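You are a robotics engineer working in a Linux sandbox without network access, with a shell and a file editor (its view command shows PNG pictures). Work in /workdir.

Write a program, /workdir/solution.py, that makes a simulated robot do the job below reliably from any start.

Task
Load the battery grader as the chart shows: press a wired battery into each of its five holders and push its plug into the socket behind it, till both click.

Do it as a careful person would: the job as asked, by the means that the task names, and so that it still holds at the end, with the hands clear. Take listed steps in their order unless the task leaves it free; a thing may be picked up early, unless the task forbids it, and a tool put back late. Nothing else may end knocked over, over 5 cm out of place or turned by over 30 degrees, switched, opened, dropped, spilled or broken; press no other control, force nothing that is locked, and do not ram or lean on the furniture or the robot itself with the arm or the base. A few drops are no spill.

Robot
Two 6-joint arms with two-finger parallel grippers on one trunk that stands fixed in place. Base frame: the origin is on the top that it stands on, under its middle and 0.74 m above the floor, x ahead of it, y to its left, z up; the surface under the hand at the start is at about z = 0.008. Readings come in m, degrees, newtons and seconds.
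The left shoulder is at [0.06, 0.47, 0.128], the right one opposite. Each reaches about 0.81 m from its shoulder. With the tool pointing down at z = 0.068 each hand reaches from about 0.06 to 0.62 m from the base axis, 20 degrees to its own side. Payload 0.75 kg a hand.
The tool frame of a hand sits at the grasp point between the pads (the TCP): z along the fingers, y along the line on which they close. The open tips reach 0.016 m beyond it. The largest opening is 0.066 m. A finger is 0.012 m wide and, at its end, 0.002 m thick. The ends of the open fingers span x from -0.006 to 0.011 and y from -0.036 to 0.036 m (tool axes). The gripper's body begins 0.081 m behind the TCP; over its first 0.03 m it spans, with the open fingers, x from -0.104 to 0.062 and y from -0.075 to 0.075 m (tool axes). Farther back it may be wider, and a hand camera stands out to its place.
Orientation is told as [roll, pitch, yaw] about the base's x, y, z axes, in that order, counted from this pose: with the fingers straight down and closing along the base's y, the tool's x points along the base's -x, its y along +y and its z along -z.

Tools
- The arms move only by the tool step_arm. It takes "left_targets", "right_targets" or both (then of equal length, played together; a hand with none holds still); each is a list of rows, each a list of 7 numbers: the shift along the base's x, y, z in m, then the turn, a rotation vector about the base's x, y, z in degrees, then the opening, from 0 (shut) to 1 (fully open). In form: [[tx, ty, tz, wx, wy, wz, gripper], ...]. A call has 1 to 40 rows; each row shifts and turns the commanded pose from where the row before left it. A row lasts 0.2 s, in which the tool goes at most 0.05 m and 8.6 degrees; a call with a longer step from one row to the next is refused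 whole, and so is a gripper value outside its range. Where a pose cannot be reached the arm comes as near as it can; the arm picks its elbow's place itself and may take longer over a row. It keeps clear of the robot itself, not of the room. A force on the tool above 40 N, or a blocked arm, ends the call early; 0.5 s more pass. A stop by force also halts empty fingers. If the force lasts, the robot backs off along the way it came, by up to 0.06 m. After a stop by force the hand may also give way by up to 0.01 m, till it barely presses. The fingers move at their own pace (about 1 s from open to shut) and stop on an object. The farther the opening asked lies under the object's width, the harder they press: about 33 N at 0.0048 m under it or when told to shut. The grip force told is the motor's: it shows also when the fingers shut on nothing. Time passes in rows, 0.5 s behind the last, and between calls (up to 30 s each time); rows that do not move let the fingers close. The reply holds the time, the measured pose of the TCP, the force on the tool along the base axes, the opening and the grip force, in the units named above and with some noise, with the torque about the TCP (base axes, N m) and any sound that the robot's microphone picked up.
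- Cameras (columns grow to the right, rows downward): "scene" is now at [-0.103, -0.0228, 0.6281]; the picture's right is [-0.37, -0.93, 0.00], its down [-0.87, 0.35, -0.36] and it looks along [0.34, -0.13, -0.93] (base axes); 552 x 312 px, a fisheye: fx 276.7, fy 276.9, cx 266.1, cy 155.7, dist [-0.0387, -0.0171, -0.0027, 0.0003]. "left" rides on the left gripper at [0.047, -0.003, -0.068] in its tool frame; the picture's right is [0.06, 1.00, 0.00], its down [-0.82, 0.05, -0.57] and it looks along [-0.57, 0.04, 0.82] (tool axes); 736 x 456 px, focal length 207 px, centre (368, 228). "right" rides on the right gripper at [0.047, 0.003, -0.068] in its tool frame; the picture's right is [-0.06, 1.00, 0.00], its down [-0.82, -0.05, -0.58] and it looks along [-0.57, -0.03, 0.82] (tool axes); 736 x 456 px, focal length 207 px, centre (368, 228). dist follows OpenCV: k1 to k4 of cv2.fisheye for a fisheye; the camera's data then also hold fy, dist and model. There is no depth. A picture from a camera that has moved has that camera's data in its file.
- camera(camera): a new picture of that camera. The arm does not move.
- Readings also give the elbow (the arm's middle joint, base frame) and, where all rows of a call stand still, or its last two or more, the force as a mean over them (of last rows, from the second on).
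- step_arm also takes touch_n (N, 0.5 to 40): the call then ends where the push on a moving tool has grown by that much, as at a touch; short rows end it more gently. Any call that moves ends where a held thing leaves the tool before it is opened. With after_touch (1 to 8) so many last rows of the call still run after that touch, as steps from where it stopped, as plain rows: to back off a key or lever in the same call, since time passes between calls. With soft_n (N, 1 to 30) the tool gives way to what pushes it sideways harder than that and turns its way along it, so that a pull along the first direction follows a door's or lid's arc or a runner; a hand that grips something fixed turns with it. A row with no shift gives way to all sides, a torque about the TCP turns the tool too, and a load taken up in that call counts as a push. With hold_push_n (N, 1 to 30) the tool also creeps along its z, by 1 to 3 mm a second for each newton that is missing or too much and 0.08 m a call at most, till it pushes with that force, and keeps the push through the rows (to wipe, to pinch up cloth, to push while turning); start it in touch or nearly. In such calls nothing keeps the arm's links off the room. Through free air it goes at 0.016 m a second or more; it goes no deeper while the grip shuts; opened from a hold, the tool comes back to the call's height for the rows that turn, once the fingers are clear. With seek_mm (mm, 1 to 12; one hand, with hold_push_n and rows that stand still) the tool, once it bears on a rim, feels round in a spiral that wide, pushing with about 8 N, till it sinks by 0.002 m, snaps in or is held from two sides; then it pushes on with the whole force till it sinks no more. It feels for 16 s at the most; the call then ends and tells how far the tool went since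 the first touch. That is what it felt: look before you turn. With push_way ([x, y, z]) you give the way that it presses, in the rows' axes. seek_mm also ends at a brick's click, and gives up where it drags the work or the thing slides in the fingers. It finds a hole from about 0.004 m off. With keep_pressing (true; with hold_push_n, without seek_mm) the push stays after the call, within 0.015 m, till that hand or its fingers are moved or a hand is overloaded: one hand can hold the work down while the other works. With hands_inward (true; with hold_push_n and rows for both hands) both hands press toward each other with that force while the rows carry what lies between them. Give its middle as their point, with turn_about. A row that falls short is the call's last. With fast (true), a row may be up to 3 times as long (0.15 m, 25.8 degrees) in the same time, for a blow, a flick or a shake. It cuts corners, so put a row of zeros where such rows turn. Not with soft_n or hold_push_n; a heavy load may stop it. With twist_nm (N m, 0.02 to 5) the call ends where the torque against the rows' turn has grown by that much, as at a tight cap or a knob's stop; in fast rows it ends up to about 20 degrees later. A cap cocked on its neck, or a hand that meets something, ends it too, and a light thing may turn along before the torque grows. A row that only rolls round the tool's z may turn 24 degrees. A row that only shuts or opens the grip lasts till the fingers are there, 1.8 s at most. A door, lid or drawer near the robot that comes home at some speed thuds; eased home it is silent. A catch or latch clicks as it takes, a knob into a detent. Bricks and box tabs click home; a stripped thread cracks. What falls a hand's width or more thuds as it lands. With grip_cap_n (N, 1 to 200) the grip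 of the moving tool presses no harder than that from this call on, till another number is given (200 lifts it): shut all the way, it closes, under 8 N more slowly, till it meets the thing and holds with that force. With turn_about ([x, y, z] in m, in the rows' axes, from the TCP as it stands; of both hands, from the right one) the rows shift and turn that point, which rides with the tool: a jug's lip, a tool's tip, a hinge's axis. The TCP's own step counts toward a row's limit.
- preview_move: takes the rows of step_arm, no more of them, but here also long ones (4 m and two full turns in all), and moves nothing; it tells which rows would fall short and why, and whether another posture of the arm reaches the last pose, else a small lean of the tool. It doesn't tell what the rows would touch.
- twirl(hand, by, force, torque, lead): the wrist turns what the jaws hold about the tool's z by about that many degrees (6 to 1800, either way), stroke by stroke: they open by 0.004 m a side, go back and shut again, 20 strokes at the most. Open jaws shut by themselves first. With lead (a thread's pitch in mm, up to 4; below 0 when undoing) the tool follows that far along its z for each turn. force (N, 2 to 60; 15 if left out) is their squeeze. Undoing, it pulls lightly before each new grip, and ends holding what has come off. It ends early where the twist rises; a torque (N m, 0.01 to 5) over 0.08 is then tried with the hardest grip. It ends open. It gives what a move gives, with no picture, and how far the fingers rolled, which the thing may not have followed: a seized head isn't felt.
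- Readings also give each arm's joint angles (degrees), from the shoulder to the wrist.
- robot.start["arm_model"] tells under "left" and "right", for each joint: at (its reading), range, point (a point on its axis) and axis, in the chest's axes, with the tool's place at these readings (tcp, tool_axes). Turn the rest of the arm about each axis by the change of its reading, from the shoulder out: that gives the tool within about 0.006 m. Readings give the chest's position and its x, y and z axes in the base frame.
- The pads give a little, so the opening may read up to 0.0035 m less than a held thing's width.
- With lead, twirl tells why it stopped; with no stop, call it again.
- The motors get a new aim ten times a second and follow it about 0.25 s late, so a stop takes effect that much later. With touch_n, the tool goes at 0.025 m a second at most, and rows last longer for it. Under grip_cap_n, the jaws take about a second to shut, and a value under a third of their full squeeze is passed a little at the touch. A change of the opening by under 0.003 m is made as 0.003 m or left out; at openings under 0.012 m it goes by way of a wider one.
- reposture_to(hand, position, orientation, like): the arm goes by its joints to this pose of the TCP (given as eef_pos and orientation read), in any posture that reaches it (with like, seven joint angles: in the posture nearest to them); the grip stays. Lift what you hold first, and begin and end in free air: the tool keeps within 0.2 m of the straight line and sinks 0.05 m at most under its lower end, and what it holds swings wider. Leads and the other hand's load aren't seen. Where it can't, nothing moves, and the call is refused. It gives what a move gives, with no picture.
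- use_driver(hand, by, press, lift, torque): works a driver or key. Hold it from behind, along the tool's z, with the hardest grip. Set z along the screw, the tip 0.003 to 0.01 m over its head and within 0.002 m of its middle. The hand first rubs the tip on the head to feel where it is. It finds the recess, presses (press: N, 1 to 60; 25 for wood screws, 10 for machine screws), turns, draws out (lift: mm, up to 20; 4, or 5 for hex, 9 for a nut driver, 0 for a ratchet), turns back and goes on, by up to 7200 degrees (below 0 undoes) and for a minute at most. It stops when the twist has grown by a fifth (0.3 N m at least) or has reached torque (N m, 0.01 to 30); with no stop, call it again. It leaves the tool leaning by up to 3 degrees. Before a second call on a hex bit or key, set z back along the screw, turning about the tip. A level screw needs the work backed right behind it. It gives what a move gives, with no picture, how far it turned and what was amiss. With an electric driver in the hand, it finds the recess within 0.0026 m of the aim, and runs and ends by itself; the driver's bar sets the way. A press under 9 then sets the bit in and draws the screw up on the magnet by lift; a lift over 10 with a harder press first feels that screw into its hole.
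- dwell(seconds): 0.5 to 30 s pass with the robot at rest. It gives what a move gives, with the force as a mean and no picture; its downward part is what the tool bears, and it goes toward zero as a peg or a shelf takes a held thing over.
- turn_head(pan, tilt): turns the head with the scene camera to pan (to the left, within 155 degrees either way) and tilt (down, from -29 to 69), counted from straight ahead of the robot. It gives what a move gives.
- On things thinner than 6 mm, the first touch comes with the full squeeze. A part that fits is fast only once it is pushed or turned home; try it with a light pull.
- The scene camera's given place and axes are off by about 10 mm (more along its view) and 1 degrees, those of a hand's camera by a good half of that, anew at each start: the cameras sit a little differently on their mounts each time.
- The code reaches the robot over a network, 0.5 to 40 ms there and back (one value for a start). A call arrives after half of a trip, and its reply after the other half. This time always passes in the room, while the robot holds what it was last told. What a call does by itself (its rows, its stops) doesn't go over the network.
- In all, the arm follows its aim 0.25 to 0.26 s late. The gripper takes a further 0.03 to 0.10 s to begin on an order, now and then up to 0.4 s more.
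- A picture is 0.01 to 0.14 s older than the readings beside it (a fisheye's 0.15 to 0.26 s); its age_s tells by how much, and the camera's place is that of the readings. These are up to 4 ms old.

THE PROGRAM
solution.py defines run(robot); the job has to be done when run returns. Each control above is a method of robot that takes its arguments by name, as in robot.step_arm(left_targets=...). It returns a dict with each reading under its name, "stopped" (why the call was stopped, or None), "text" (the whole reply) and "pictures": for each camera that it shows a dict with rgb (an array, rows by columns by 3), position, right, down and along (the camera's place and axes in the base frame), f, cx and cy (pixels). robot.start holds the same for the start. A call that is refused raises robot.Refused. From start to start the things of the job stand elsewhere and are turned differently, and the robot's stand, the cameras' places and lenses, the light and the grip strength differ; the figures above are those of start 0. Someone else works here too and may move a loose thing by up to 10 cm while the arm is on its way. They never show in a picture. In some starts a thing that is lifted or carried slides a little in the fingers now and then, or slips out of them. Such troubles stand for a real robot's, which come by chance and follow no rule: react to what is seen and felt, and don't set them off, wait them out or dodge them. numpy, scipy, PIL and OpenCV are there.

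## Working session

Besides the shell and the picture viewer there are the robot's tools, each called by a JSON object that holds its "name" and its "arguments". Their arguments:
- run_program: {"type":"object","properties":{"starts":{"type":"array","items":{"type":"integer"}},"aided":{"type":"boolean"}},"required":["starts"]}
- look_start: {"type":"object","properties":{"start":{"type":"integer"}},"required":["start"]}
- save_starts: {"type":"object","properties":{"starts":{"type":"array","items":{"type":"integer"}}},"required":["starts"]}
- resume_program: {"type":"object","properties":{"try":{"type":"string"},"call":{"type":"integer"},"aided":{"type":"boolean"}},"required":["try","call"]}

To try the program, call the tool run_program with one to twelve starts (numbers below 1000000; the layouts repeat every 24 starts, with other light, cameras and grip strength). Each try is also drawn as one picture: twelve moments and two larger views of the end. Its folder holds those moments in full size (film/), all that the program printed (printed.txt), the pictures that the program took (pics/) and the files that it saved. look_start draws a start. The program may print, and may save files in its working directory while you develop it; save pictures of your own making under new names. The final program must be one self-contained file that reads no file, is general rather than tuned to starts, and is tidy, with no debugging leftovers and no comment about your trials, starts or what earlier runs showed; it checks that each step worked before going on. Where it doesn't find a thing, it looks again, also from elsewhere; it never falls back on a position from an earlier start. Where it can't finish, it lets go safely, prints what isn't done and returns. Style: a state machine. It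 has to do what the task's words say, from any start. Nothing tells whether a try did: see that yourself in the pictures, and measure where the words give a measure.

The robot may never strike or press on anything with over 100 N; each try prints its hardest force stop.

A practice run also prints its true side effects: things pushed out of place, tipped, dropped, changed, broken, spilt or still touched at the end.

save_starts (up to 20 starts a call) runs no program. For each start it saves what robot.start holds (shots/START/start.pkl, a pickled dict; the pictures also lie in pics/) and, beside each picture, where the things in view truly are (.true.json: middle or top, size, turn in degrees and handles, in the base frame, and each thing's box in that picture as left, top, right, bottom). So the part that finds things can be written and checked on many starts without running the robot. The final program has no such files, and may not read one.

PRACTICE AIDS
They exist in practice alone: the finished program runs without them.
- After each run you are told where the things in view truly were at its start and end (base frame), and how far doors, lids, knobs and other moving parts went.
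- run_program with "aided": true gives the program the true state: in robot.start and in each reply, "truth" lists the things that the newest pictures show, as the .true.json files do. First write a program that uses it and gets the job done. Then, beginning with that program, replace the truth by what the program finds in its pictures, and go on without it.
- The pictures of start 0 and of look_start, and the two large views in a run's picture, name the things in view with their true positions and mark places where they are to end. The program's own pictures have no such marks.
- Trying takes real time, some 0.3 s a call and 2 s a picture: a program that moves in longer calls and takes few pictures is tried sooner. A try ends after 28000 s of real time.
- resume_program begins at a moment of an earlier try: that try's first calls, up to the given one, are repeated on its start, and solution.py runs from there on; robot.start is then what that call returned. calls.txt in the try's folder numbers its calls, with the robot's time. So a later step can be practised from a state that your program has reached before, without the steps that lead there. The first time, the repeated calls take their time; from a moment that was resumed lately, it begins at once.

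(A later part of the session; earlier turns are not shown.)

```bash
cd /workdir && sed -n 1,330p src/e_job.py
```

```text
# ---------------------------------------------------------------------------- the job

State = Enum("State", "FIND_GRADER CALIBRATE PLAN "
                      "SURVEY INSPECT CHOOSE FETCH PICK_CELL CARRY_CELL PRESS_CELL CHECK_CELL "
                      "FIND_PLUG RELAY TURN_HOOK ROLL_CELL PICK_PLUG CARRY_PLUG TOUCH_PANEL PUSH_PLUG CHECK_PLUG "
                      "RESEAT_CELL RESEAT_PLUG FINISH")
SIDES = {"left": 1, "right": -1}
CHANNELS = (0, 1, 4, 3, 2)
TRIES = 10
TRAVEL_Z = 0.16
LIFT = 0.19
LANE = 0.035
CELL_HOLD = (0.002, 0, -0.003)
SEAT_TOLERANCE = np.array([2.3, 1.5]) * MM  # in the height of a battery's free end and of its lead's end
CELL_GRIP, PLUG_GRIP = (0.014, 0.021), (0.009, 0.012)
# Forces of the pushes. A battery that does not click is slid to and fro, off the holder's end walls; a plug is rocked.
CELL_FORCES = np.array([(ahead, 0, -down) for down, ahead in (
    (0, 0), (0, 0), (3, 0), (7, 0), (11, 0), (15, 0), (20, 0),
    (16, 12), (21, 12), (16, -12), (21, -12), (25, 0), (31, 0))])
TOUCH_FORCES = np.outer((0, 0, 0, 0, 1, 2, 3), AHEAD)
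PLUG_FORCES = np.vstack([np.outer((0, 0, 1, 3, 6, 10, 13, 16, 19, 22), AHEAD),
                         (22, 0, -5), (22, 0, 5), (28, 0, 0), (22, 5, 0), (22, -5, 0), (34, 0, 0)])
RESEATING_FORCES = np.outer((0, 3, 7, 11, 15, 19, 23, 27), DOWN)
# The battery's way down: how far behind and over its seat it is, and its pitch in degrees.
LAYING = ((0.055, 0.18, 15), (0.055, 0.15, 15), (0.028, 0.125, 15),
          (0.003, 0.085, 10), (-0.003, 0.045, 0), (0, 0.025, 0))
TRAILING = ((0.105, 0.2, 15), (0.105, 0.13, 15), (0.07, 0.09, 15), (0.025, 0.06, 10)) + LAYING[-2:]
# The plug's way to its socket: its x, how far aside it is, its height, and its yaw and pitch in degrees.
PLUGGING = ((0.142, 0, 0.08, 0, 15), (0.125, 0.008, 0.078, -20, 15),
            (0.082, 0.008, 0.07, -20, 5), (0.078, 0, 0.04, 0, 0))
# The fingertips' way that lays down a battery which hangs by its lead: how far ahead and how high they are.
TOWING = ((0, 0.235), (0, 0.2), (0.06, 0.165), (0.125, 0.1), (0.18, 0.04), (0.205, 0.025), (0.24, 0.022))
# Where the left hand calibrates itself on the grader, and the right one opposite: place, yaw and tilt.
CALIBRATION = (((0.02, 0.12, 0.08), -0.5, 0.3), ((0, 0.10, 0.06), 0, 0), ((0.06, 0.08, 0.06), 0, 0.6))
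# Where to look at a place from: the fingertips' x and y from it and their height, yaw and tilt in degrees.
HIGH = ((0.10, 0.05, 0.15, 0, 10), (0.05, -0.05, 0.15, 0, 5))
STEEP = ((0.0, -0.04, 0.11, 0, 5), (0.045, 0, 0.11, 0, -5), (0.0, 0.04, 0.11, 0, 5))
SIDELONG = ((0, -0.1, 0.11, 0, 5), (0, 0.1, 0.11, 0, 5))
OVERHEAD = ((0.04, -0.015, 0.11, 0, -5), (0.04, 0.015, 0.11, 0, -5))
SLANT = ((-0.06, -0.025, 0.12, 22, 20), (-0.07, 0, 0.14, 0, 12), (-0.06, 0.025, 0.12, -22, 20))


class Setback(Exception):
    """A step that did not work."""


def need(condition, trouble):
    if not condition:
        raise Setback(trouble)


def squared(held):
    """A held thing's pose in the tool frame, once the pads have centred and squared it."""
    x = unit(held[:3, 0] * (1, 0, 1))
    y = np.array([0, np.sign(held[1, 1]), 0])
    return pose(np.stack([x, y, np.cross(x, y)], axis=1), held[:3, 3] * (1, 0, 1))


def plug_hold(plug, angles):
    """The deepest hold on a plug, in its frame, that keeps the gripper clear; None if there is none."""
    plug = shifted(plug, z=sinking(apply(plug, PLUG_CORNERS)))
    holds = (tip_pose((x * MM, 0, z * MM), *angles) for z, x in product((-4.5, -3, -1.5, 0), (9, 7)))
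    clear = (hold for hold in holds if is_clear(plug @ hold, 0.021) and is_clear(drawn_back(plug @ hold, 0.02), 0.03))
    return next(clear, None)


def plug_grasps(plug):
    """The ways to take a plug so that it can be pushed home, the best first.

    Each is given as the plug's pose, either side up, and the tool's angles on it.
    """
    ways = []
    for face, *angles in product((plug, rolled(plug, np.pi)), (0, 15, -15, 28, -28), (30, 38, 22, 45), (0, 9, -9)):
        lean = np.arccos(-(face @ tip_pose((0, 0, 0), *np.multiply(angles, DEG)))[2, 2]) / DEG
        hold = plug_hold(face, np.multiply(angles, DEG)) if lean < 72 else None
        if hold is not None:
            askew = np.abs(np.subtract(angles, (0, 30, 0))) @ (0.12, 0.2, 0.25)
            cost = askew + max(lean - 55, 0) / 5 + apply(hold, TIP)[2] / MM
            ways.append((cost, face, np.multiply(angles, DEG)))
    return [way[1:] for way in sorted(ways, key=lambda way: way[0])]


def pinches(hand, piece, plugged):
    """The tool poses that pinch a piece of lead and keep the gripper clear, the best first."""
    place = piece[:3, 3] + (0, 0, sinking(piece[None, :3, 3] - (0, 0, 1.5 * MM)))
    pitch = np.clip(np.arcsin(piece[2, 0]), -15 * DEG, 40 * DEG)
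    for tilt, roll in product((pitch, pitch + 20 * DEG, 0), (0, 25 * DEG, -25 * DEG)):
        touching = hand.leaning(tip_pose(place, heading(piece), tilt, roll))
        tools = (drawn_back(touching, -depth * MM) for depth in (5, 3, 1.3))
        clear = (tool for tool in tools if is_clear(tool, 0.014, plugged) and is_clear(drawn_back(tool, 0.02), 0.02))
        tool = next(clear, None)
        if tool is not None:
            yield tool


def can_carry(hand, tools):
    """Whether a shut hand can go on from a grasp, the first of these poses, and is clear once it has lifted off."""
    return hand.can_link(tools) and all(is_clear(tool, 0.012) for tool in tools[2:])


class Battery:
    """A battery: where the survey saw it and, once it is inspected, its pose and its lead."""

    def __init__(self, spot, side):
        self.spot, self.side = spot, side
        self.inspected = self.towed = False
        self.pose = self.lead = self.pieces = None

    def lies_at(self, spot):
        return distance(self.spot, spot) < 0.005 and abs(self.spot[:3, 0] @ spot[:3, 0]) > 0.99

    def tail(self):
        """Where its lead ends, in its own frame."""
        return apply(inv(self.pose), self.lead[-1])

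    def curled(self):
        """Whether its plug lies anywhere but straight ahead of it, or did before it was towed."""
        return self.towed or np.linalg.norm(self.tail()[:2] - (0.17, 0)) > 0.035

    def tucked(self):
        """Whether its lead runs back so close to it that the holder would trap the lead."""
        x, y, z = apply(inv(self.pose), self.lead[3:]).T
        return np.any((np.abs(x) < CELL_HALF - 0.005) & (np.hypot(y, z) < 0.015) & (z < 0.004))

    def lies_under(self, other):
        """Whether lifting this one would drag the other: of two crossed leads, the shorter arm is on top."""
        for one, two, lead_low in ((self, other, True), (other, self, False)):
            local = apply(inv(two.pose), one.lead[2:])
            over = (np.abs(local[:, 0]) < CELL_HALF) & (np.abs(local[:, 1]) < CELL_R / 2)
            if over.any():
                return (local[over, 2].mean() < CELL_R / 2) == lead_low
        gaps = np.linalg.norm(self.lead[:, None, :2] - other.lead[:, :2], axis=2)
        mine, theirs = np.unravel_index(np.argmin(gaps), gaps.shape)
        return gaps.min() < 0.005 and theirs < mine


class Job:
    """The state machine: each state's method does one step, checks it, and names the next state."""

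    def __init__(self, robot):
        self.robot = robot
        self.hands = {side: Hand(robot, side) for side in SIDES}
        self.hand = self.hands["left"]
        self.scene_fix = None
        self.loose, self.seated = [], {}
        self.plugged, self.clicked, self.checked = set(), set(), set()
        self.battery = self.channel = self.plug = self.lead = self.views = self.held = None
        self.goal, self.failures, self.bad_spots, self.towed_to = "setup", Counter(), [], []
        self.touches = 0

    # Getting about.

    def rise(self, hand, height=TRAVEL_Z):
        if hand.tip()[2] < height - 0.02:
            hand.withdraw((hand.tip()[2] - height) * DOWN)

    def park(self, hand):
        """Take a hand out of the other's way and out of the scene camera's view."""
        place = apply(hand.stand, (0.28, 0.47 * SIDES[hand.side], 0.2))
        if np.linalg.norm(hand.tip() - place) > 0.03 or hand.is_twisted():
            self.rise(hand)
            hand.opening = FULL_OPENING
            if hand.is_twisted() or not hand.move(tip_pose(place)):
                with suppress(self.robot.Refused):
                    hand.untwist(tip_pose(place))

    def take(self, hand):
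        """Go on with this hand."""
        for other in self.hands.values():
            if other is not hand or other.is_twisted():
                self.park(other)
        self.hand = hand

    def hands_for(self, thing):
        """Both hands, the one that is nearer to a thing first."""
        return sorted(self.hands.values(), key=lambda hand: hand.stretch(tip_pose(thing[:3, 3])))

    def come_near(self, hand, tool, opening, onward):
        """Bring a hand close to a grasp, if it can reach that and go on from there."""
        self.take(hand)
        self.rise(hand, 0.13)
        before = drawn_back(tool, 0.02)
        above = shifted(before, z=max(0.03, 0.12 - apply(before, TIP)[2]))
        hand.opening = opening
        if not hand.reaches(above, tool, *onward):
            return False
        need(hand.move(above, shifted(before, z=0.015)) and hand.move(before, pace=0.015), "the hand's way is blocked")
        return True

    def pinch_lead(self, hands, pieces, routes):
        """Pinch and lift the first piece of a lead that has room and reach. Gives its route onward, or None."""
        for (length, piece), hand in product(pieces, hands):
            for tool in pinches(hand, piece, self.plugged):
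                leant = (list(map(hand.leaning, route)) for route in routes(tool, length))
                route = next((route for route in leant if can_carry(hand, [tool] + route)), None)
                if route is not None and self.come_near(hand, tool, 0.02, route):
                    note("pinch", round(length, 3), pp(piece), (tool_angles(tool) / DEG).round(), (tool_angles(route[-1]) / DEG).round())
                    hand.find_grader(hand.look())
                    hand.opening = 0.015
                    need(hand.settle(drawn_back(tool, 0.005), 1.5 * MM, 4), "the fingers do not get to the lead")
                    hand.send([hand.stepped(hand.command, 0.008 * tool[:3, 2])] * 2)
                    hand.grip(0)
                    need(hand.move(route[0], pace=0.012), "the lead is caught")
                    return route[1:]
        return None

    def holds(self, widths):
        return self.hand.opening == 0 and widths[0] < self.hand.value("width") < widths[1]

    def take_hold(self, tool, widths):
        """Move the open fingers around a thing, and shut them on its sides."""
        self.hand.settle(tool, 1 * MM, 4)
        need(np.linalg.norm(self.hand.tip() - apply(tool, TIP)) < 0.005, "the fingers do not get around it")
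        self.hand.grip(0)
        need(self.holds(widths), "the fingers do not have it by its sides")

    def press_home(self, forces):
        """Push on from where the hand is. True at a click."""
        way = unit(forces[-1])
        self.hand.relax()
        return self.hand.press(shifted(self.hand.tool(), *(0.005 * way)), TIP, way, forces)

    def lead_clings(self):
        """Whether a lead hangs at a fingertip: then it shows there however far the fingers are opened."""
        hand, tips = self.hand, np.ones(2, bool)
        for opening in (0.026, 0.046, FULL_OPENING):
            if tips.any() and is_clear(hand.tool(), opening):
                hand.grip(opening)
                view = hand.look()
                around = TIP + 2 * MM * GRID + np.outer((1, -1), (0, opening / 2, 0))[:, None]
                tips &= read_at(view, lead_odds(view), apply(hand.tool(), around)).max(axis=1) > 0.3
                note("clings", read_at(view, lead_odds(view), apply(hand.tool(), around)).max(axis=1))
        return tips.any()

    def release(self, opening):
        """Open the fingers and draw back. A pinched lead that clings to one of them is wiped off on the other."""
        hand, pinched = self.hand, self.hand.value("width") < 0.004
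        hand.grip(opening)
        hand.withdraw(-0.03 * hand.tool()[:3, 2], pace=0.015)
        for _ in range(4):
            if not (pinched and self.lead_clings()):
                break
            hand.grip(0)
            hand.grip(opening)

    # Looking.

    def scene(self, pan):
        """A picture of the scene camera, with the camera's place as the robot tells it."""
        self.robot.turn_head(pan=pan, tilt=68)
        view = View(self.robot.camera(camera="scene")["pictures"]["scene"])
        view.camera = view.told
        return view

    def look_at(self, place, stations):
        """Pictures of a place from those of the stations that the hand gets to."""
        self.rise(self.hand, 0.13)
        self.hand.opening = FULL_OPENING
        views = [self.hand.look_from(tip_pose((place[0] + x, place[1] + y, z), yaw * DEG, tilt * DEG), place)
                 for x, y, z, yaw, tilt in stations]
        return [view for view in views if view is not None]

    def new_spots(self, view, known):
        """The loose batteries in a picture that are not among the known ones."""
        taken = known + [seat_pose(channel) for channel in self.seated]
        cells = find_cells(view, (-0.08, 0), (0.33, 0.66), 2 * MM)
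        return [cell for cell in cells if abs(apply(inv(self.hand.stand), cell[:3, 3])[1]) < 0.63
                and all(np.any(np.abs(apply(inv(other), cell[:3, 3])[:2]) > (0.035, 0.016)) for other in taken)]

    def see_cell(self, view, guess, radius, heights):
        """The pose of the battery that lies nearest to a guess, or None."""
        fits = []
        for height in heights:
            cells = find_cells(view, guess[:2, 3], (radius + 0.04,) * 2, 1.5 * MM, height)
            if cells:
                cell = min(cells, key=lambda cell: distance(cell, guess))
                cell = cell if cell[:3, 0] @ guess[:3, 0] > 0 else reversed_pose(cell)
                spread = [1e-4, (3 if height < 0.015 else 12) * DEG, 10 * DEG, 0.005, 0.005, 0.005]
                fits.append(Fit(view, cell_outline, view.camera, cell, spread, (8, 5, 3, 2)))
        best = max(fits, key=lambda fit: fit.count, default=None)
        return best.pose if best and best.count >= 25 else None

    def follow_lead(self, views, cell, rivals=()):
        """The traces of a battery's lead. Adds pictures while in doubt."""
        for index in (4, 18, None):
            traces = trace_own_lead(views, cell, rivals, thorough=len(views) > 5)
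            lead, score = traces[0]
            unseen = sum(view.shows(lead) for view in views) < 2
            note("lead", len(views), round(score, 2), unseen.sum(), apply(inv(cell), lead[-1]).round(3))
            if index is None or score > 0.2 and unseen.sum() < 3:
                return traces
            views += self.look_at(lead[unseen].mean(axis=0) if unseen.sum() >= 3 and score > 0 else lead[index], STEEP)

    def see_held_cell(self):
        """Find how the battery now lies in the hand."""
        hand = self.hand
        need(self.holds(CELL_GRIP), "the battery has slipped out")
        view = hand.look()
        hand.find_grader(view)
        spread = [1e-4, 3 * DEG, 1.5 * DEG, 0.005, 0.001, 0.003]
        fits = [Fit(view, cell_outline, hand.mount, self.held @ pose(None, (x, 0, 0)), spread, (12, 6, 3, 2))
                for x in (0, -0.008, 0.008)]
        fit = max(fits, key=lambda fit: fit.count)
        note("held cell", pp(inv(self.held) @ fit.pose), [f.count for f in fits])
        need(fit.count >= 25, "the battery is not seen between the fingers")
        self.held = fit.pose

    def see_held_plug(self):
        """A fit of the plug in the hand."""
        hand = self.hand
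        need(self.holds(PLUG_GRIP), "the plug has slipped out")
        view = hand.look()
        hand.find_grader(view)
        fit = fit_held_plug(view, hand.mount, self.held)
        note("held plug", pp(inv(self.held) @ fit.pose), np.bincount(fit.matched[:, 9].astype(int), minlength=5), "at", pp(inv(socket_pose(self.channel)) @ hand.tool() @ fit.pose))
        keep("held", hand.tool() @ fit.pose, [view])
        need(fit.count >= 9, "the plug is not seen between the fingers")
        return fit

    # Setting up.

    def find_grader(self):
        """Find the row of holders with the scene camera."""
        for hand in self.hands.values():
            self.park(hand)
        for pan in (0, 20, -20):
            view = self.scene(pan)
            row = find_holder_row(view, (0.28, 0), (0.3, 0.4))
```

```bash
cd /workdir && sed -n 330,640p src/e_job.py
```

```text
            row = find_holder_row(view, (0.28, 0), (0.3, 0.4))
            if row is not None:
                self.scene_fix = righted(view.told, row) @ inv(view.told)
                for hand in self.hands.values():
                    hand.stand = inv(flat_pose((*row[0], 0), row[1]))
                return State.CALIBRATE
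        raise Setback("the grader is not in sight")

    def calibrate(self):
        """Let each hand find its camera's mount from its fingers, and its true pose from the grader."""
        for hand in self.hands.values():
            side = SIDES[hand.side]
            self.take(hand)
            pictures = [View(self.robot.start["pictures"][hand.side])]
            for x, y, z in ((0.0, 0.10, 0.18), (-0.04, 0.06, 0.21), (0.035, 0.13, 0.20), (-0.08, 0.08, 0.24)):
                hand.move(hand.leaning(tip_pose((x, side * y, z)), (0, 0, HOLDER_Z)))
                pictures.append(hand.look())
                if not any(hand.find_mount(view) for view in pictures):
                    continue
                view = pictures[-1]
                view.camera = hand.tool() @ hand.mount
                row = find_holder_row(view, (0, 0), (0.12, 0.25))
                if row is not None and hand.find_grader(view, righted(view.camera, row), (8, 5, 3, 2)):
                    break
            else:
                raise Setback(f"the {hand.side} camera does not find the grader")
            for place, yaw, tilt in CALIBRATION:
                if hand.move(hand.leaning(tip_pose(np.multiply(place, (1, side, 1)), side * yaw, tilt))):
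                    hand.find_grader(hand.look(), reaches=(12, 6, 3, 2))
        return State.PLAN

    def plan(self):
        """Set the next goal: the batteries, then the plugs, and last a look at each channel.

        The plugs of curled leads come first, from the top down.
        """
        self.held = None
        channels = [channel for channel in CHANNELS if channel in self.seated and self.failures[channel] < TRIES]
        unplugged = [channel for channel in channels if channel not in self.plugged]
        unchecked = [channel for channel in channels if channel not in self.checked]
        if len(self.seated) < len(CHANNELS) and self.failures["battery"] < 2 * TRIES:
            self.goal, self.checked = "battery", set()
            return State.SURVEY
        if unplugged:
            stack = {channel: rank * battery.curled() for rank, (channel, battery) in enumerate(self.seated.items(), 1)}
            self.goal = min(unplugged, key=lambda channel: (self.failures[channel] // 3, -stack[channel]))
            self.checked = set()
        elif unchecked:
            self.goal = min(unchecked)
        else:
            return State.FINISH
        return State.CHECK_CELL

    # The batteries.

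    def survey(self):
        """Find the loose batteries; what is known of one that has not moved is kept."""
        for hand in self.hands.values():
            self.park(hand)
        spots = []
        for pan in (0, 35, -35):
            if len(spots) + len(self.seated) < len(CHANNELS):
                view = self.scene(pan)
                view.camera = self.scene_fix @ view.told
                spots += self.new_spots(view, spots)
        for side, x, y in [(side, x, y) for side in SIDES for x in (-0.1, 0.1) for y in (0.1, 0.35)]:
            if not spots or self.failures["battery"] > 2 and len(spots) + len(self.seated) < len(CHANNELS):
                self.take(self.hands[side])
                for view in self.look_at((x, SIDES[side] * y, 0), ((0, 0, 0.22, 0, 0),)):
                    spots += self.new_spots(view, spots)
        need(spots, "no loose battery is in sight")
        self.loose = [next((known for known in self.loose if known.lies_at(spot)), None)
                      or Battery(spot, self.hands_for(spot)[0].side) for spot in spots]
        return State.INSPECT

    def inspect(self):
        """Find each new battery's pose, the end from which its lead leaves, and the lead."""
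        for battery in sorted(self.loose, key=lambda battery: battery.spot[1, 3]):
            if battery.inspected:
                continue
            self.take(self.hands[battery.side])
            heights = (CELL_R, 0.025, TOP_Z + CELL_R) if ground(battery.spot[:3, 3], 0.04) else (CELL_R,)
            views = self.look_at(battery.spot[:3, 3], HIGH + STEEP)
            cells = (self.see_cell(view, battery.spot, 0.05, heights) for view in views[::-1])
            cell = next((cell for cell in cells if cell is not None), None)
            if cell is None or any(distance(cell, seat_pose(channel)) < 0.008 for channel in self.seated):
                continue
            ends = cell, reversed_pose(cell)
            odds = [root_odds(views, end) for end in ends]
            note("cell", pp(cell), np.round(odds, 2))
            if max(odds) > max(min(odds), 0) + 0.15:
                battery.pose = ends[np.argmax(odds)]
                battery.lead, score = self.follow_lead(views, battery.pose)[0]
                battery.pieces, battery.inspected = lone_pieces(views, battery.lead), score > 0.15
                battery.towed = any(distance(cell, spot) < 0.05 for spot in self.towed_to)
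                keep("table", battery.pose, views)
        return State.CHOOSE

    def holders_for_curled(self, batteries, free):
        """For each battery with a curled lead a holder, such that the plugs lie in the open and no leads cross."""
        def cost(battery, channel):
            place = apply(seat_pose(channel), battery.tail())
            crowd = sum(ground(place, margin) > PLATE_Z for margin in (0.01, 0.02, 0.03, 0.04, 0.05))
            return crowd + 3 * self.failures["holder", channel]

        curled = sorted(filter(Battery.curled, batteries), key=lambda battery: -battery.tail()[1])[:len(free)]
        holders = []
        for battery in curled:
            left = (channel for channel in free if channel not in holders)
            holders.append(min(left, key=lambda channel: cost(battery, channel)))
        return dict(zip(curled, sorted(holders)))

    def troubles_at(self, battery):
        return sum(distance(battery.pose, spot) < 0.02 for spot in self.bad_spots)

    def choose(self):
        """Choose the next battery and its holder: from the top down, from the middle out, curled leads last."""
        known = [battery for battery in self.loose if battery.lead is not None]
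        if not known:
            self.loose = []
            raise Setback("no loose battery and its lead can be made out")
        covers = {one: sum(one.lies_under(two) for two in known if two is not one) for one in known}
        battery = min(known, key=lambda one: (self.troubles_at(one), covers[one], one.curled(), abs(one.pose[1, 3])))
        mates = [other for other in known if other.side == battery.side]
        inward = sorted(CHANNELS)[::SIDES[battery.side]]
        free = [channel for channel in inward if channel not in self.seated][:len(mates)]
        kept = self.holders_for_curled(mates, free)
        inmost = min(free[::-1], key=lambda channel: (channel in kept.values(), self.failures["holder", channel] // 3))
        self.channel = kept.get(battery, inmost)
        self.battery = battery
        self.loose.remove(battery)
        self.take(self.hands[battery.side])
        note("chose", pp(battery.pose), battery.tail().round(3), "->", self.channel, [(i, j) for i, a in enumerate(known) for j, b in enumerate(known) if a is not b and a.lies_under(b)])
        self.bad_spots.append(battery.pose)
        tries = self.troubles_at(battery)
        return State.FETCH if tries % 3 == 0 or battery.tucked() and tries < 3 else State.PICK_CELL

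    def open_strip(self):
        """The near end of a strip of bench that is clear of the grader, the robot, the chart and other batteries."""
        hand = self.hand
        others = [apply(other.spot, np.outer((-1, 0, 1), CELL_HALF * AHEAD)) for other in self.loose]
        others = np.vstack([np.empty((0, 3))] + others + [other.lead for other in self.loose if other.lead is not None])
        shoulder = apply(hand.stand, hand.chain.shoulder)[:2]

        def room(end):
            along, across = (others[:, :2] - end).T
            free = np.min(np.abs(across[np.abs(along - 0.13) < 0.17]), initial=0.05)
            return min(free, np.linalg.norm(end - shoulder) - 0.18, abs(shoulder[1]) + 0.07 - abs(end[1]))

        return max((np.array([x, SIDES[hand.side] * y]) for x, least in ((-0.09, 0.26), (0.04, 0.35))
                    for y in np.arange(least, 0.44, 0.02)), key=room)

    def fetch(self):
        """Lift a battery by its lead, which pulls that straight, and lay it out on open bench."""
        need(self.channel not in self.plugged, "a battery whose plug is in cannot be taken")
        hand, lead = self.hand, self.battery.lead
        x, y = self.open_strip()

        def routes(tool, _):
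            start, angles = apply(tool, TIP), tool_angles(tool)
            for share in (1, 0.5, 0):
                lift = [tip_pose((*(start + min(t, share) * (lead[0] - start))[:2], z),
                                 *(angles + t * ((0, 35 * DEG, 0) - angles)))
                        for t, z in ((0, start[2] + 0.02), (0.5, 0.11), (1, 0.16), (1, TOWING[0][1]))]
                yield lift + [tip_pose((x + ahead, y, z), 0, min(3 * z, 35 * DEG)) for ahead, z in TOWING]

        route = self.pinch_lead([hand], self.battery.pieces, routes)
        need(route, "there is no room for the fingers at the lead")
        need(hand.move(*route, pace=0.012), "the battery is caught")
        self.failures["battery"] += 1
        self.towed_to.append(pose(None, (x + 0.11, y, 0)))
        self.release(0.024)
        return State.SURVEY

    def holding(self, cell, held):
        """The tool pose that has the battery at `cell`, rolled about its axis as far as the reach demands."""
        tools = [cell @ pose(rot((-SIDES[self.hand.side] * roll * DEG, 0, 0))) @ inv(held) for roll in range(0, 45, 3)]
        return next((tool for tool in tools if self.hand.stretch(tool) < 0.95), tools[-1])

    def laying_path(self, grasp, held):
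        """Tool poses that lift a battery till its lead hangs free, set its plug on the grader and end over the holder.

        A lead that is still bent after towing hangs close to its battery, which then goes farther over the grader.
        A battery whose plug is in already stays low.
        """
        seat, bent = seat_pose(self.channel), self.battery.towed and self.battery.tail()[0] < 0.15
        paths = [[self.holding(pitched(shifted(seat, x=x, z=z), pitch * DEG), held) for x, z, pitch in way]
                 for way in ((TRAILING, LAYING) if bent else (LAYING,))]
        path = next(filter(self.hand.can_link, paths), paths[-1])
        note("laying", bent, path is paths[0])
        return [shifted(grasp, z=0.04)] + path[-2:] if self.channel in self.plugged else [shifted(grasp, z=LIFT)] + path

    def pick_cell(self):
        """Take the chosen battery by its sides, looking at it again on the way down."""
        hand, cell = self.hand, self.battery.pose
        self.rise(hand)
        hand.opening = 0.04
        for roll, tilt in product((0, 20, -20), (15, 25, 5, -10)):
            hold = tip_pose(CELL_HOLD, 0, tilt * DEG, roll * DEG)
            grasp, held = cell @ hold, squared(inv(hold))
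            home = self.holding(seat_pose(self.channel), held)
            path = [shifted(grasp, z=0.12), grasp, *self.laying_path(grasp, held), home]
            if is_clear(shifted(grasp, z=0.015), 0.03) and hand.reaches(*path):
                break
        else:
            return State.FETCH
        need(hand.move(shifted(grasp, z=0.12), shifted(grasp, z=0.04)), "the way to the battery is blocked")
        for opening in (0.034, 0.028):
            seen = self.see_cell(hand.look(), cell, 0.02, (cell[2, 3],))
            need(seen is not None and distance(seen, cell) < 0.02 and seen[:3, 0] @ cell[:3, 0] > 0.95,
                 "the battery is no longer where it was")
            cell, hand.opening = seen, opening
            hand.settle(shifted(cell @ hold, z=0.02), 1.5 * MM, 3)
        self.take_hold(cell @ hold, CELL_GRIP)
        self.held = squared(inv(hand.tool()) @ cell)
        return State.CARRY_CELL

    def carry_cell(self):
        """Bring the battery over its holder, its lead toward the socket."""
        hand = self.hand
        path = self.laying_path(hand.tool(), self.held)
        for poses, pace in ((path[:1], 0.012), (path[1:2], 0.025), (path[2:], 0.015)):
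            need(hand.move(*poses, pace=pace), "the way to the holder is blocked")
            need(self.holds(CELL_GRIP), "the battery has slipped out")
        return State.PRESS_CELL

    def press_cell(self):
        """Line the battery up as it now lies in the fingers, and press it in till it clicks."""
        hand, seat = self.hand, shifted(seat_pose(self.channel), x=0.5 * MM)  # the arm swings back as it presses
        self.see_held_cell()
        hand.move(shifted(self.holding(seat, self.held), z=0.024), pace=0.015)
        self.see_held_cell()
        target, middle = self.holding(seat, self.held), self.held[:3, 3]
        need(hand.approach(shifted(target, z=0.012), middle, DOWN, 0.008), "the battery does not get over its holder")
        if not hand.press(target, middle, DOWN, CELL_FORCES):
            self.failures["holder", self.channel] += 1
            hand.move(shifted(target, z=0.03), pace=0.015)
            self.see_held_cell()
            raise Setback("the battery did not click into its holder")
        self.seated[self.channel] = self.battery
        self.failures["battery"] = 0
        self.release(0.03)
        return State.PLAN

    def check_cell(self):
        """See from both sides that a battery is still in its holder, and down at both ends.

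        It has some leeway until its plug is in, since it may still have to be rolled.
        """
        self.channel = self.goal
        seat = seat_pose(self.channel)
        self.take(self.hands_for(seat)[0])
        self.views = self.look_at(seat[:3, 3], SIDELONG)
        need(self.views, "the holder cannot be looked at")
        spread = [1e-4, 10 * DEG, 0.3 * DEG, 2 * MM, 0.2 * MM, 5 * MM]
        fits = [Fit(view, cell_outline, view.camera, seat, spread, (12, 6, 3, 2)) for view in self.views]
        information = sum(fit.information for fit in fits)
        cell = nudged(seat, np.linalg.solve(information, sum(fit.information @ fit.step for fit in fits)))
        rises = cell[2, 3] - seat[2, 3] + cell[2, 0] * np.array([-CELL_HALF, CELL_HALF])
        note("seat", self.channel, (rises / MM).round(1), [(fit.count, round(view.camera[1, 3] - seat[1, 3], 3), (fit.step[5] / MM + fit.step[1] * np.array([32.5, -32.5])).round(1).tolist()) for fit, view in zip(fits, self.views)])
        if max(fit.count for fit in fits) < 26 or distance(cell, seat) > 4 * MM:
            del self.seated[self.channel]
            raise Setback("the battery has left its holder")
        if np.any(rises > SEAT_TOLERANCE + 2 * MM * (self.channel not in self.plugged)):
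            return State.RESEAT_CELL
        return State.CHECK_PLUG if self.channel in self.plugged else State.FIND_PLUG

    def roll_and_press(self, angle):
        """Roll a battery in its holder by an angle, or as far as one stroke reaches, and press it down."""
        seat = seat_pose(self.channel)
        hand, hold = self.hands_for(seat)[0], tip_pose((0.002, 0, -0.001), 0, 22 * DEG)
        rolls = [roll for roll in np.arange(-21, 22, 3) * DEG if hand.stretch(rolled(seat, roll) @ hold) < 0.96]
        rolls = sorted(rolls, key=abs)[:round(abs(angle) / (3 * DEG)) + 1]
        tools = [rolled(seat, roll) @ hold for roll in sorted(rolls, key=lambda roll: angle * roll)]
        note("roll", round(angle / DEG), len(tools))
        if tools and self.come_near(hand, tools[0], 0.025, tools[1:]):
            hand.find_grader(hand.look())
            self.take_hold(tools[0], CELL_GRIP)
            hand.move(*tools[1::2], tools[-1])
            self.press_home(RESEATING_FORCES)
            self.release(0.025)

    # The plugs.

    def swing(self, tool, point, length, end):
        """Tool poses that lift a held point of the lead, unwind it over the lead's root, and lay it out to `end`.

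        A lead that strays into the lanes of others goes high, over their leads.
        """
        root = apply(seat_pose(self.channel), CELL_HALF * AHEAD)
        start, ways = apply(tool, point) - root, np.diff(self.lead[:int(length / LEAD_STEP):3], axis=0)
        angles, final = tool_angles(tool), tool_angles(end)
        angles[0] = np.unwrap(np.r_[0, np.arctan2(ways[:, 1], ways[:, 0]), angles[0]])[-1]
        passed = np.vstack([AHEAD, self.lead[3:int(length / LEAD_STEP)] - root, start])
        bearing = np.unwrap(np.arctan2(passed[:, 1], passed[:, 0]))[-1]
        strays = np.abs(np.clip(self.lead[:, 1], CHANNEL_Y[-1], CHANNEL_Y[0]) - root[1]).max() > LANE
        summit = length * np.array((0.38, 0, 0.7) if strays else (0.7, 0, 0.46))
        path = [shifted(tool, *(-0.006 * unit(start[:2])), 0.012)]
        for t in np.linspace(1, 0, int(max(abs(angles[0]), abs(bearing)) / 0.5) + 2):
            turn = tip_pose(root, *(final + t * (angles - final)))[:3, :3]
            path.append(pose(turn, root + rot((0, 0, t * bearing)) @ summit - turn @ point))
        return path + [end]

    def plugging_path(self, hand, plug, held):
        """Tool poses that bring a plug to the front of its socket.

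        It comes in from the top of the grader and a little askew, so that the lead bows away from the middle.
        """
        y, side = CHANNEL_Y[self.channel], 1 if self.channel < 3 else -1
        top, *way = [pitched(flat_pose((x, y + side * aside, z), side * yaw * DEG), pitch * DEG) @ inv(held)
                     for x, aside, z, yaw, pitch in PLUGGING]
```

```bash
cd /workdir && cat src/c_arm.py
```

```text
# ---------------------------------------------------------------------------- arms

STIFFNESS = np.array([85.0, 240.0, 125.0, 65.0, 115.0, 30.0])  # of the joints, in N m per radian
BLOCKED_N, FIRM_N = 16, 22


def sounds_in(reply):
    return re.findall(r"heard: (.*)", reply.get("text", ""))


class Chain:
    """The kinematics of an arm, in the base frame."""

    def __init__(self, model, chest):
        self.used = [i for i, (low, high) in enumerate(model["range"]) if high > low]
        self.axes = unit(np.array(model["axis"])[self.used]) @ chest[:3, :3].T
        self.points = apply(chest, np.array(model["point"])[self.used])
        self.zero = np.array(model["at"])[self.used] * DEG
        self.limits = np.array(model["range"])[self.used] * DEG
        turn = Rotation.from_matrix(np.array(model["tool_axes"]).T).as_matrix()
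        self.tool = chest @ pose(turn, model["tcp"])
        self.shoulder = self.points[1]
        self.wrist = apply(inv(self.tool), self.points[4])
        self.length = np.linalg.norm(np.diff(self.points[[1, 2, 4]], axis=0), axis=1).sum()

    def forward(self, joints, point=None):
        """The tool's pose, and how each joint nudges it (or a point of it)."""
        frame, axes, points = np.eye(4), [], []
        for axis, place, angle in zip(self.axes, self.points, joints - self.zero):
            axes.append(frame[:3, :3] @ axis)
            points.append(apply(frame, place))
            turn = rot(axis * angle)
            frame = frame @ pose(turn, place - turn @ place)
        frame = frame @ self.tool
        point = frame[:3, 3] if point is None else apply(frame, point)
        return frame, np.hstack([axes, np.cross(axes, point - np.array(points))]).T

    def inverse(self, target, joints):
        """The joint angles for a tool pose in the posture of `joints`, or None."""
        for _ in range(30):
            frame, jacobian = self.forward(joints)
            miss = between(frame, target)
            if np.abs(miss).max() < 2e-5:
                return joints
            step = np.linalg.solve(jacobian.T @ jacobian + 1e-6 * np.eye(6), jacobian.T @ miss)
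            joints = joints + step / max(1, np.abs(step).max() / 0.4)
        return None

    def solve(self, target):
        """The joint angles for a tool pose in the arm's usual posture, or None."""
        if self.stretch(target) > 1:
            return None
        joints = self.zero.copy()
        was, goal = (apply(frame, self.wrist) - self.points[0] for frame in (self.tool, target))
        joints[0] += wrap(np.arctan2(goal[1], goal[0]) - np.arctan2(was[1], was[0])) * self.axes[0][2]
        frame, jacobian = self.forward(joints)
        was, goal = frame[:, 1], target[:, 1]
        joints[5] += (np.arctan2(goal[1], goal[0]) - np.arctan2(was[1], was[0])) * np.sign(jacobian[2, 5])
        joints = self.inverse(target, wrap(joints))
        return None if joints is None else wrap(joints)

    def stretch(self, frame):
        """How much of the arm's length the tool pose takes."""
        return np.linalg.norm(apply(frame, self.wrist) - self.shoulder) / self.length

    def allows(self, joints, margin=3 * DEG):
        return bool(np.all((joints > self.limits[:, 0] + margin) & (joints < self.limits[:, 1] - margin)))

    def is_supple(self, joints):
        """Whether the wrist has room to turn the tool some way about every axis."""
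        return joints[4] > 15 * DEG and self.allows(joints, np.array([0, 0, 0, 12, 0, 12]) * DEG / np.sin(joints[4]))


class Slack:
    """How far each joint rests behind its aim: its sag, plus or minus its friction. A Kalman filter."""

    def __init__(self):
        self.state = np.c_[np.zeros(6), (0.28, 0.6, 0.42, 0.2, 0.12, 0.15)] * DEG
        self.doubt = np.tile(np.diag(np.square((1.0 * DEG, 0.1 * DEG))), (6, 1, 1))

    def lead(self, way):
        return self.state[:, 0] + way * self.state[:, 1]

    def rest(self, joints, aims):
        """Where the joints come to rest for each of these aims, for a few likely frictions."""
        friction = self.state[:, 1] + np.array([-0.07, 0, 0.07])[:, None, None] * DEG
        return np.clip(joints, aims - self.state[:, 0] - friction, aims - self.state[:, 0] + friction)

    def learn(self, lag, moved, travel):
        """Take in the lag after a move in free air; `travel` is the largest turn of a joint."""
        self.doubt += np.diag(np.square((0.02 * DEG + 0.05 * travel, 0.01 * DEG + 0.002 * min(travel, 0.4))))
        for joint, (sag, friction) in enumerate(self.state):
            stuck = abs(moved[joint]) < 0.025 * DEG
            slope = np.array([1, np.sign(lag[joint] - sag if stuck else moved[joint])])
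            surprise = lag[joint] + stuck * slope[1] * 0.1 * DEG - slope @ (sag, friction)
            if stuck and surprise * slope[1] < 0:
                continue
            spread = self.doubt[joint] @ slope
            gain = spread / (slope @ spread + (0.12 * DEG) ** 2)
            self.state[joint] += gain * surprise
            self.doubt[joint] -= np.outer(gain, spread)
        self.state[:, 1] = np.clip(self.state[:, 1], 0.08 * DEG, 1.3 * DEG)


class Hand:
    """An arm with its gripper and camera, moved and read in the world frame.

    The readings are off by the joints' zero errors and by the camera's mount. These and the
    robot's place are estimated from every picture of the grader, by a Kalman filter.
    """

    def __init__(self, robot, side):
        self.robot, self.side, self.reply = robot, side, robot.start
        start = robot.start
        chest = pose(Rotation.from_matrix(np.array(start["chest axes"]).T).as_matrix(), start["chest position"])
        self.chain = Chain(start["arm_model"][side], chest)
        self.command, self.opening = self.reading(), FULL_OPENING
        self.mount = inv(self.reading()) @ View(start["pictures"][side]).told
        self.stand = np.eye(4)
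        self.zeros = np.zeros(6)
        self.trim = np.eye(4)
        self.doubt = np.diag(np.square(np.r_[np.array([0.5, 0.5, 0.6, 2.5, 2.5, 3.0]) * DEG,
                                             3 * DEG, 0.03, 0.03, 1 * MM, [0.5 * DEG] * 3]))
        self.slack = Slack()
        self.sounds = []

    # Readings.

    def value(self, name):
        return self.reply[f"{self.side}_{name}"]

    def reading(self):
        turn = Rotation.from_euler("xyz", self.value("orientation"), degrees=True).as_matrix()
        return pose(turn @ np.diag([-1.0, 1.0, -1.0]), self.value("eef_pos"))

    def joints(self):
        """The joint angles, to the finer steps of the tool's reading."""
        coarse = np.array(self.value("joint angles"))[self.chain.used] * DEG
        frame, jacobian = self.chain.forward(coarse)
        weights = np.array([1 / (0.1 * DEG)] * 3 + [1 / (0.15 * MM)] * 3)
        rows = np.vstack([jacobian * weights[:, None], np.eye(6) / (0.1 * DEG)])
        miss = np.r_[between(frame, self.reading()) * weights, np.zeros(6)]
        return coarse + np.linalg.lstsq(rows, miss, rcond=None)[0]

    def clicked(self):
        return any(word in sound for sound in self.sounds for word in ("snap", "click"))

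    def force(self):
        return self.stand[:3, :3] @ self.value("force")

    def tool(self):
        """Where the tool truly is."""
        return self.stand @ self.chain.forward(self.joints() + self.zeros)[0] @ self.trim

    def tip(self):
        return apply(self.tool(), TIP)

    def joints_for(self, target):
        """The joint readings at which the tool truly is at target, or None."""
        joints = self.chain.solve(inv(self.stand) @ target @ inv(self.trim))
        if joints is None or not self.chain.allows(joints - self.zeros):
            return None
        return joints - self.zeros

    def stretch(self, target):
        return self.chain.stretch(inv(self.stand) @ target @ inv(self.trim))

    def leaning(self, target, place=None):
        """A world pose, leant about a place or its fingertips as far toward the shoulder as the reach demands."""
        place = apply(target, TIP) if place is None else np.array(place)
        axis = unit(np.cross((0, 0, 1), apply(self.stand, self.chain.shoulder) - place))
        turns = map(rot, np.outer(np.arange(0, 42, 3) * DEG, axis))
        leant = [pose(turn, place - turn @ place) @ target for turn in turns]
        return next((tool for tool in leant if self.stretch(tool) < 0.95), leant[-1])

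    # Pictures.

    def look(self):
        reply = self.robot.camera(camera=self.side)
        self.sounds += sounds_in(reply)
        view = View(reply["pictures"][self.side])
        view.camera = self.tool() @ self.mount
        view.cover = finger_cover(view, self.mount, self.value("width"))
        return view

    def look_from(self, station, place):
        """A picture of a place from a world pose, or from as near to it as the arm gets; None if it can't go."""
        target = self.leaning(station, place)
        target = shifted(target, z=apply(station, TIP)[2] - apply(target, TIP)[2])
        if not (self.reaches(target) and self.move(target)):
            return None
        view = self.look()
        self.find_grader(view)
        return view

    def find_mount(self, view):
        """Find the camera's place on the hand from the open fingers. True if that worked."""
        outline = finger_outline(self.value("width"))
        spread = [0.5 * DEG] * 3 + [0.008] * 3
        fits = [Fit(view, outline, self.mount, pose(None, shift), spread, (16, 8, 4, 2, 2), TIP)
                for shift in 0.007 * GRID]
        best = max(fits, key=lambda fit: fit.count)
        if best.count >= 46:
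            self.mount = inv(best.pose) @ self.mount
        return best.count >= 46

    def find_grader(self, view, guess=None, reaches=(6, 3, 2)):
        """Correct the hand's pose by the grader in a picture. True if it was seen well enough."""
        camera = view.camera if guess is None else guess
        spread = np.r_[[1 * DEG] * 3, [3 * MM] * 3] * (1 if guess is None else 4)
        fit = Fit(view, grader_outline, camera, np.eye(4), spread, reaches, camera[:3, 3])
        if fit.count < 25:
            return False
        view.camera = inv(fit.pose) @ camera
        self._learn(view.camera, np.linalg.inv(fit.information))
        return True

    def _learn(self, camera, noise):
        joints = self.joints()
        noise = noise + np.diag(np.square([0.25 * DEG] * 3 + [0.8 * MM] * 3))
        self.trim = np.eye(4)
        turn = self.stand[:3, :3]
        frame, jacobian = self.chain.forward(joints + self.zeros, self.mount[:3, 3])
        tool = self.stand @ frame
        expected = tool @ self.mount
        slopes = np.zeros((6, 13))
        slopes[:, :6] = np.vstack([turn @ jacobian[:3], turn @ jacobian[3:]])
        slopes[:, 6] = np.r_[0, 0, 1, np.cross((0, 0, 1), expected[:3, 3] - self.stand[:3, 3])]
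        slopes[3:, 7:10] = np.eye(3)
        lever = expected[:3, 3] - apply(tool, TIP)
        slopes[:, 10:] = np.vstack([tool[:3, :3], np.cross(tool[:3, :3].T, lever).T])
        gain = self.doubt @ slopes.T @ np.linalg.inv(slopes @ self.doubt @ slopes.T + noise)
        change = gain @ between(expected, camera)
        self.doubt = self.doubt - gain @ slopes @ self.doubt
        self.zeros = self.zeros + change[:6]
        self.stand = nudged(self.stand, np.r_[0, 0, change[6:10]])
        self.mount = pose(rot(change[10:]), TIP - rot(change[10:]) @ TIP) @ self.mount
        self.trim = inv(self.tool()) @ camera @ inv(self.mount)

    # Moves.

    def grip_value(self):
        return float(np.clip(self.opening / FULL_OPENING, 0, 1))

    def rows(self, frames, pace):
        """Rows that take the commanded pose through frames, `pace` m a row at the most."""
        rows, last = [], self.command
        grip = self.grip_value()
        for frame in frames:
            step = between(last, frame)
            count = int(np.ceil(max(1, np.linalg.norm(step[3:]) / pace, np.linalg.norm(step[:3]) / (8.4 * DEG))))
            rows += [[*map(float, step[3:] / count), *map(float, step[:3] / count / DEG), grip]] * count
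            last = frame
        return rows

    def send(self, frames, pace=0.048):
        """Command the tool through base frames. False if it was stopped or fell short."""
        rows = self.rows(frames, pace)
        for first in range(0, len(rows), 40):
            self.reply = self.robot.step_arm(**{f"{self.side}_targets": rows[first:first + 40]})
            self.sounds += sounds_in(self.reply)
            if self.reply["stopped"] or "out of reach" in self.reply["text"]:
                self.command = self.reading()
                return False
        self.command = frames[-1]
        return True

    def path(self, targets, pace):
        """Joint readings, a row apart, on straight lines through world poses; None if out of reach."""
        path, last = [], self.joints()
        for target in targets:
            joints = self.joints_for(target)
            if joints is None:
                return None
            frames = [self.chain.forward(last + t * (joints - last))[0] for t in np.linspace(0, 1, 5)]
            turn = max(np.linalg.norm(between(a, b)[:3]) for a, b in zip(frames, frames[1:]))
            start, shift = frames[0][:3, 3], frames[-1][:3, 3] - frames[0][:3, 3]
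            count = int(max(np.linalg.norm(shift) / pace, 4 * turn / (7 * DEG))) + 1
            for t in np.arange(1, count + 1) / count:
                curved = last + t * (joints - last)
                straight = self.chain.inverse(pose(self.chain.forward(curved)[0][:3, :3], start + t * shift), curved)
                path.append(curved if straight is None else straight)
            last = joints
        return path

    def can_link(self, targets):
        """Whether the joints lead through these world poses without a flip."""
        last = None
        for target in targets:
            joints = self.joints_for(target) if self.stretch(target) < 0.965 else None
            if joints is None or not self.chain.is_supple(joints):
                return False
            if last is not None and np.abs(joints - last).max() > 150 * DEG:
                return False
            last = joints
        return True

    def reaches(self, *targets):
        """Whether the arm can go through these world poses from where it is."""
        path = self.path(targets, 0.1) if max(map(self.stretch, targets)) < 0.97 else None
        if path is None:
            return False
        keep = np.unique(np.linspace(len(path) - 1, 0, 36).round().astype(int))
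        frames = [self.command] + [self.chain.forward(path[i])[0] for i in keep]
        steps = [between(a, b) for a, b in zip(frames, frames[1:])]
        rows = [[*map(float, step[3:]), *map(float, step[:3] / DEG), self.grip_value()] for step in steps]
        try:
            return "every row is in reach" in self.robot.preview_move(**{f"{self.side}_targets": rows})["text"]
        except self.robot.Refused:
            return False

    def follow(self, path):
        """Take the joints along a path, leading each by its lag, and come to rest."""
        before = last = self.joints()
        frames, way = [], np.zeros(6)
        for joints in path:
            way = np.where(np.abs(joints - last) > 0.02 * DEG, np.sign(joints - last), way)
            aim = joints + self.slack.lead(way)
            frames.append(self.chain.forward(aim)[0])
            last = joints
        if not self.send(frames + frames[-1:] * (1 if len(path) == 1 else 2)):
            return False
        return self._came_to_rest(aim, before, way if len(path) > 1 else None)

    def _came_to_rest(self, aim, before, way=None):
        """Learn from the lag that a move has left. False if something is in the hand's way."""
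        if np.linalg.norm(self.force()) > BLOCKED_N:
            return False
        now = self.joints()
        self.slack.learn(aim - now, now - before if way is None else way, np.abs(now - before).max())
        return True

    def move(self, *targets, pace=0.04):
        """Take the tool through world poses in free air. False if that didn't work."""
        path = self.path(targets, pace)
        return path is not None and self.follow(path)

    def withdraw(self, step, pace=0.04):
        """Shift the tool by a world step, or as nearly so as the arm can."""
        target = shifted(self.tool(), *step)
        if self.is_twisted() or not self.can_link([self.tool(), target]):
            self.send([self.stepped(self.command, step)], pace)
        else:
            self.move(target, pace=pace)

    def is_twisted(self):
        """Whether the wrist has flipped or a joint is at its end."""
        return self.joints()[4] < 0 or not self.chain.allows(self.joints())

    def untwist(self, target):
        """Go by the joints to a world pose, in the arm's usual posture."""
        joints = self.joints_for(target)
        frame, like = self.chain.forward(joints)[0], np.zeros(7)
        like[self.chain.used] = joints / DEG
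        orientation = Rotation.from_matrix(frame[:3, :3] * (-1, 1, -1)).as_euler("xyz", degrees=True)
        self.reply = self.robot.reposture_to(hand=self.side, position=frame[:3, 3].tolist(),
                                             orientation=orientation.tolist(), like=like.tolist())
        self.command = frame

    def off_line(self, target, point, way):
        """How far a point of the tool is short of a world pose, and how it misses the line that leads there."""
        miss = apply(target, point) - apply(self.tool(), point)
        return miss @ way, miss - (miss @ way) * way

    def stepped(self, command, step):
        return shifted(command, *(self.stand[:3, :3].T @ step))

    def approach(self, target, point, way, run_up):
        """Bring a point of the tool to a world pose along a straight line. False if that didn't work.

        The run-up takes up the joints' friction, and the small steps after it turn no joint back.
        """
        for _ in range(3):
            if not all(self.move(shifted(target, *(-back * way)), pace=0.015) for back in (run_up + 0.008, run_up)):
                return False
            for _ in range(12):
                short, aside = self.off_line(target, point, way)
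                size = np.linalg.norm(aside)
                if short < 0.8 * MM:
                    break
                step = min(short, 2 * MM) * way + (size / 2 if size < 1.5 * MM else min(size, 2 * MM)) * unit(aside)
                if not self.send([self.stepped(self.command, step)] * 2):
                    return False
            if short < 2 * MM and size < 1.2 * MM:
                return True
        return short < 2 * MM and size < 2.5 * MM

    def press(self, target, point, way, forces, entered=np.inf, stay=False):
        """Push a point of the tool along `way` to a world pose, with one force after the other. True at a click.

        The arm is far softer in some directions than in others. So it aims only a little ahead,
        and the force comes from leading each joint by the torque that it has to give. The robot
        takes a long lead for a blocked arm, which only makes that push brief.
        A click is followed by one last, firm push. It does not push firmly while more than `entered` short.
        """
        command, aimed = self.command, self.off_line(target, point, way)[0]
        self.sounds.clear()
        for force in forces:
            clicked = self.clicked()
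            force = FIRM_N * way if clicked else force
            short, aside = self.off_line(target, point, way)
            if short > entered and force @ way >= FIRM_N and not clicked:
                break
            step = aimed - np.clip(short - 1.5 * MM, 0, max(aimed, 0))
            command, aimed = self.stepped(command, step * way + 0.4 * aside * (force @ way < 2)), aimed - step
            joints = self.joints()
            aim = self.chain.inverse(command, joints)
            torques = self.chain.forward(joints, point)[1][3:].T @ self.stand[:3, :3].T @ force
            if aim is None:
                break
            sent = self.send([self.chain.forward(aim + torques / STIFFNESS)[0]] * 2)
            TRAIL.append(trail(self, target, point, way, force))
            if clicked or not sent and "blocked" not in str(self.reply["stopped"]):
                break
        if not stay:
            self.relax()
        return self.clicked()

    def relax(self):
        """Stop pushing, and stay."""
        self.send([self.chain.forward(self.joints() + self.slack.lead(0))[0]] * 2, 0.015)

    def creep(self, target):
        """Bring the fingertips closer to those of a world pose by a pure shift, which jitters least."""
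        before = self.joints()
        aim = self.chain.inverse(self.command, before)
        slopes = self.stand[:3, :3] @ self.chain.forward(before, TIP)[1].reshape(2, 3, 6)
        per_shift = np.linalg.inv(self.chain.forward(before)[1])[:, 3:]
        turn = between(self.tool(), target)[:3]
        miss = apply(target, TIP) - self.tip()
        shift = self.stand[:3, :3].T @ miss
        for size in (4 * MM, 1.5 * MM, 0.5 * MM, 0.15 * MM):
            shifts = shift + size * GRID
            moved = self.slack.rest(before, aim + shifts @ per_shift.T) - before
            cost = (np.sum((moved @ slopes[1].T - miss) ** 2, axis=-1)
                    + np.sum((0.03 * (moved @ slopes[0].T - turn)) ** 2, axis=-1)).mean(axis=0)
            shift = shifts[np.argmin(cost)]
        return self.send([shifted(self.command, *shift)] * 2) and self._came_to_rest(aim + per_shift @ shift, before)

    def settle(self, target, tolerance, tries):
        """Move to a world pose and correct until the fingertips are there. False if they aren't near."""
        miss = np.inf
        for enough in [tolerance] * (tries - 1) + [2 * tolerance] * 3:
            if not (self.creep(target) if miss < 3 * MM else self.move(target, pace=0.015)):
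                return False
            miss = np.linalg.norm(self.tip() - apply(target, TIP))
            if miss < enough:
                break
        return miss < 3 * tolerance

    def grip(self, opening):
        self.opening = opening
        self.send([self.command])
```

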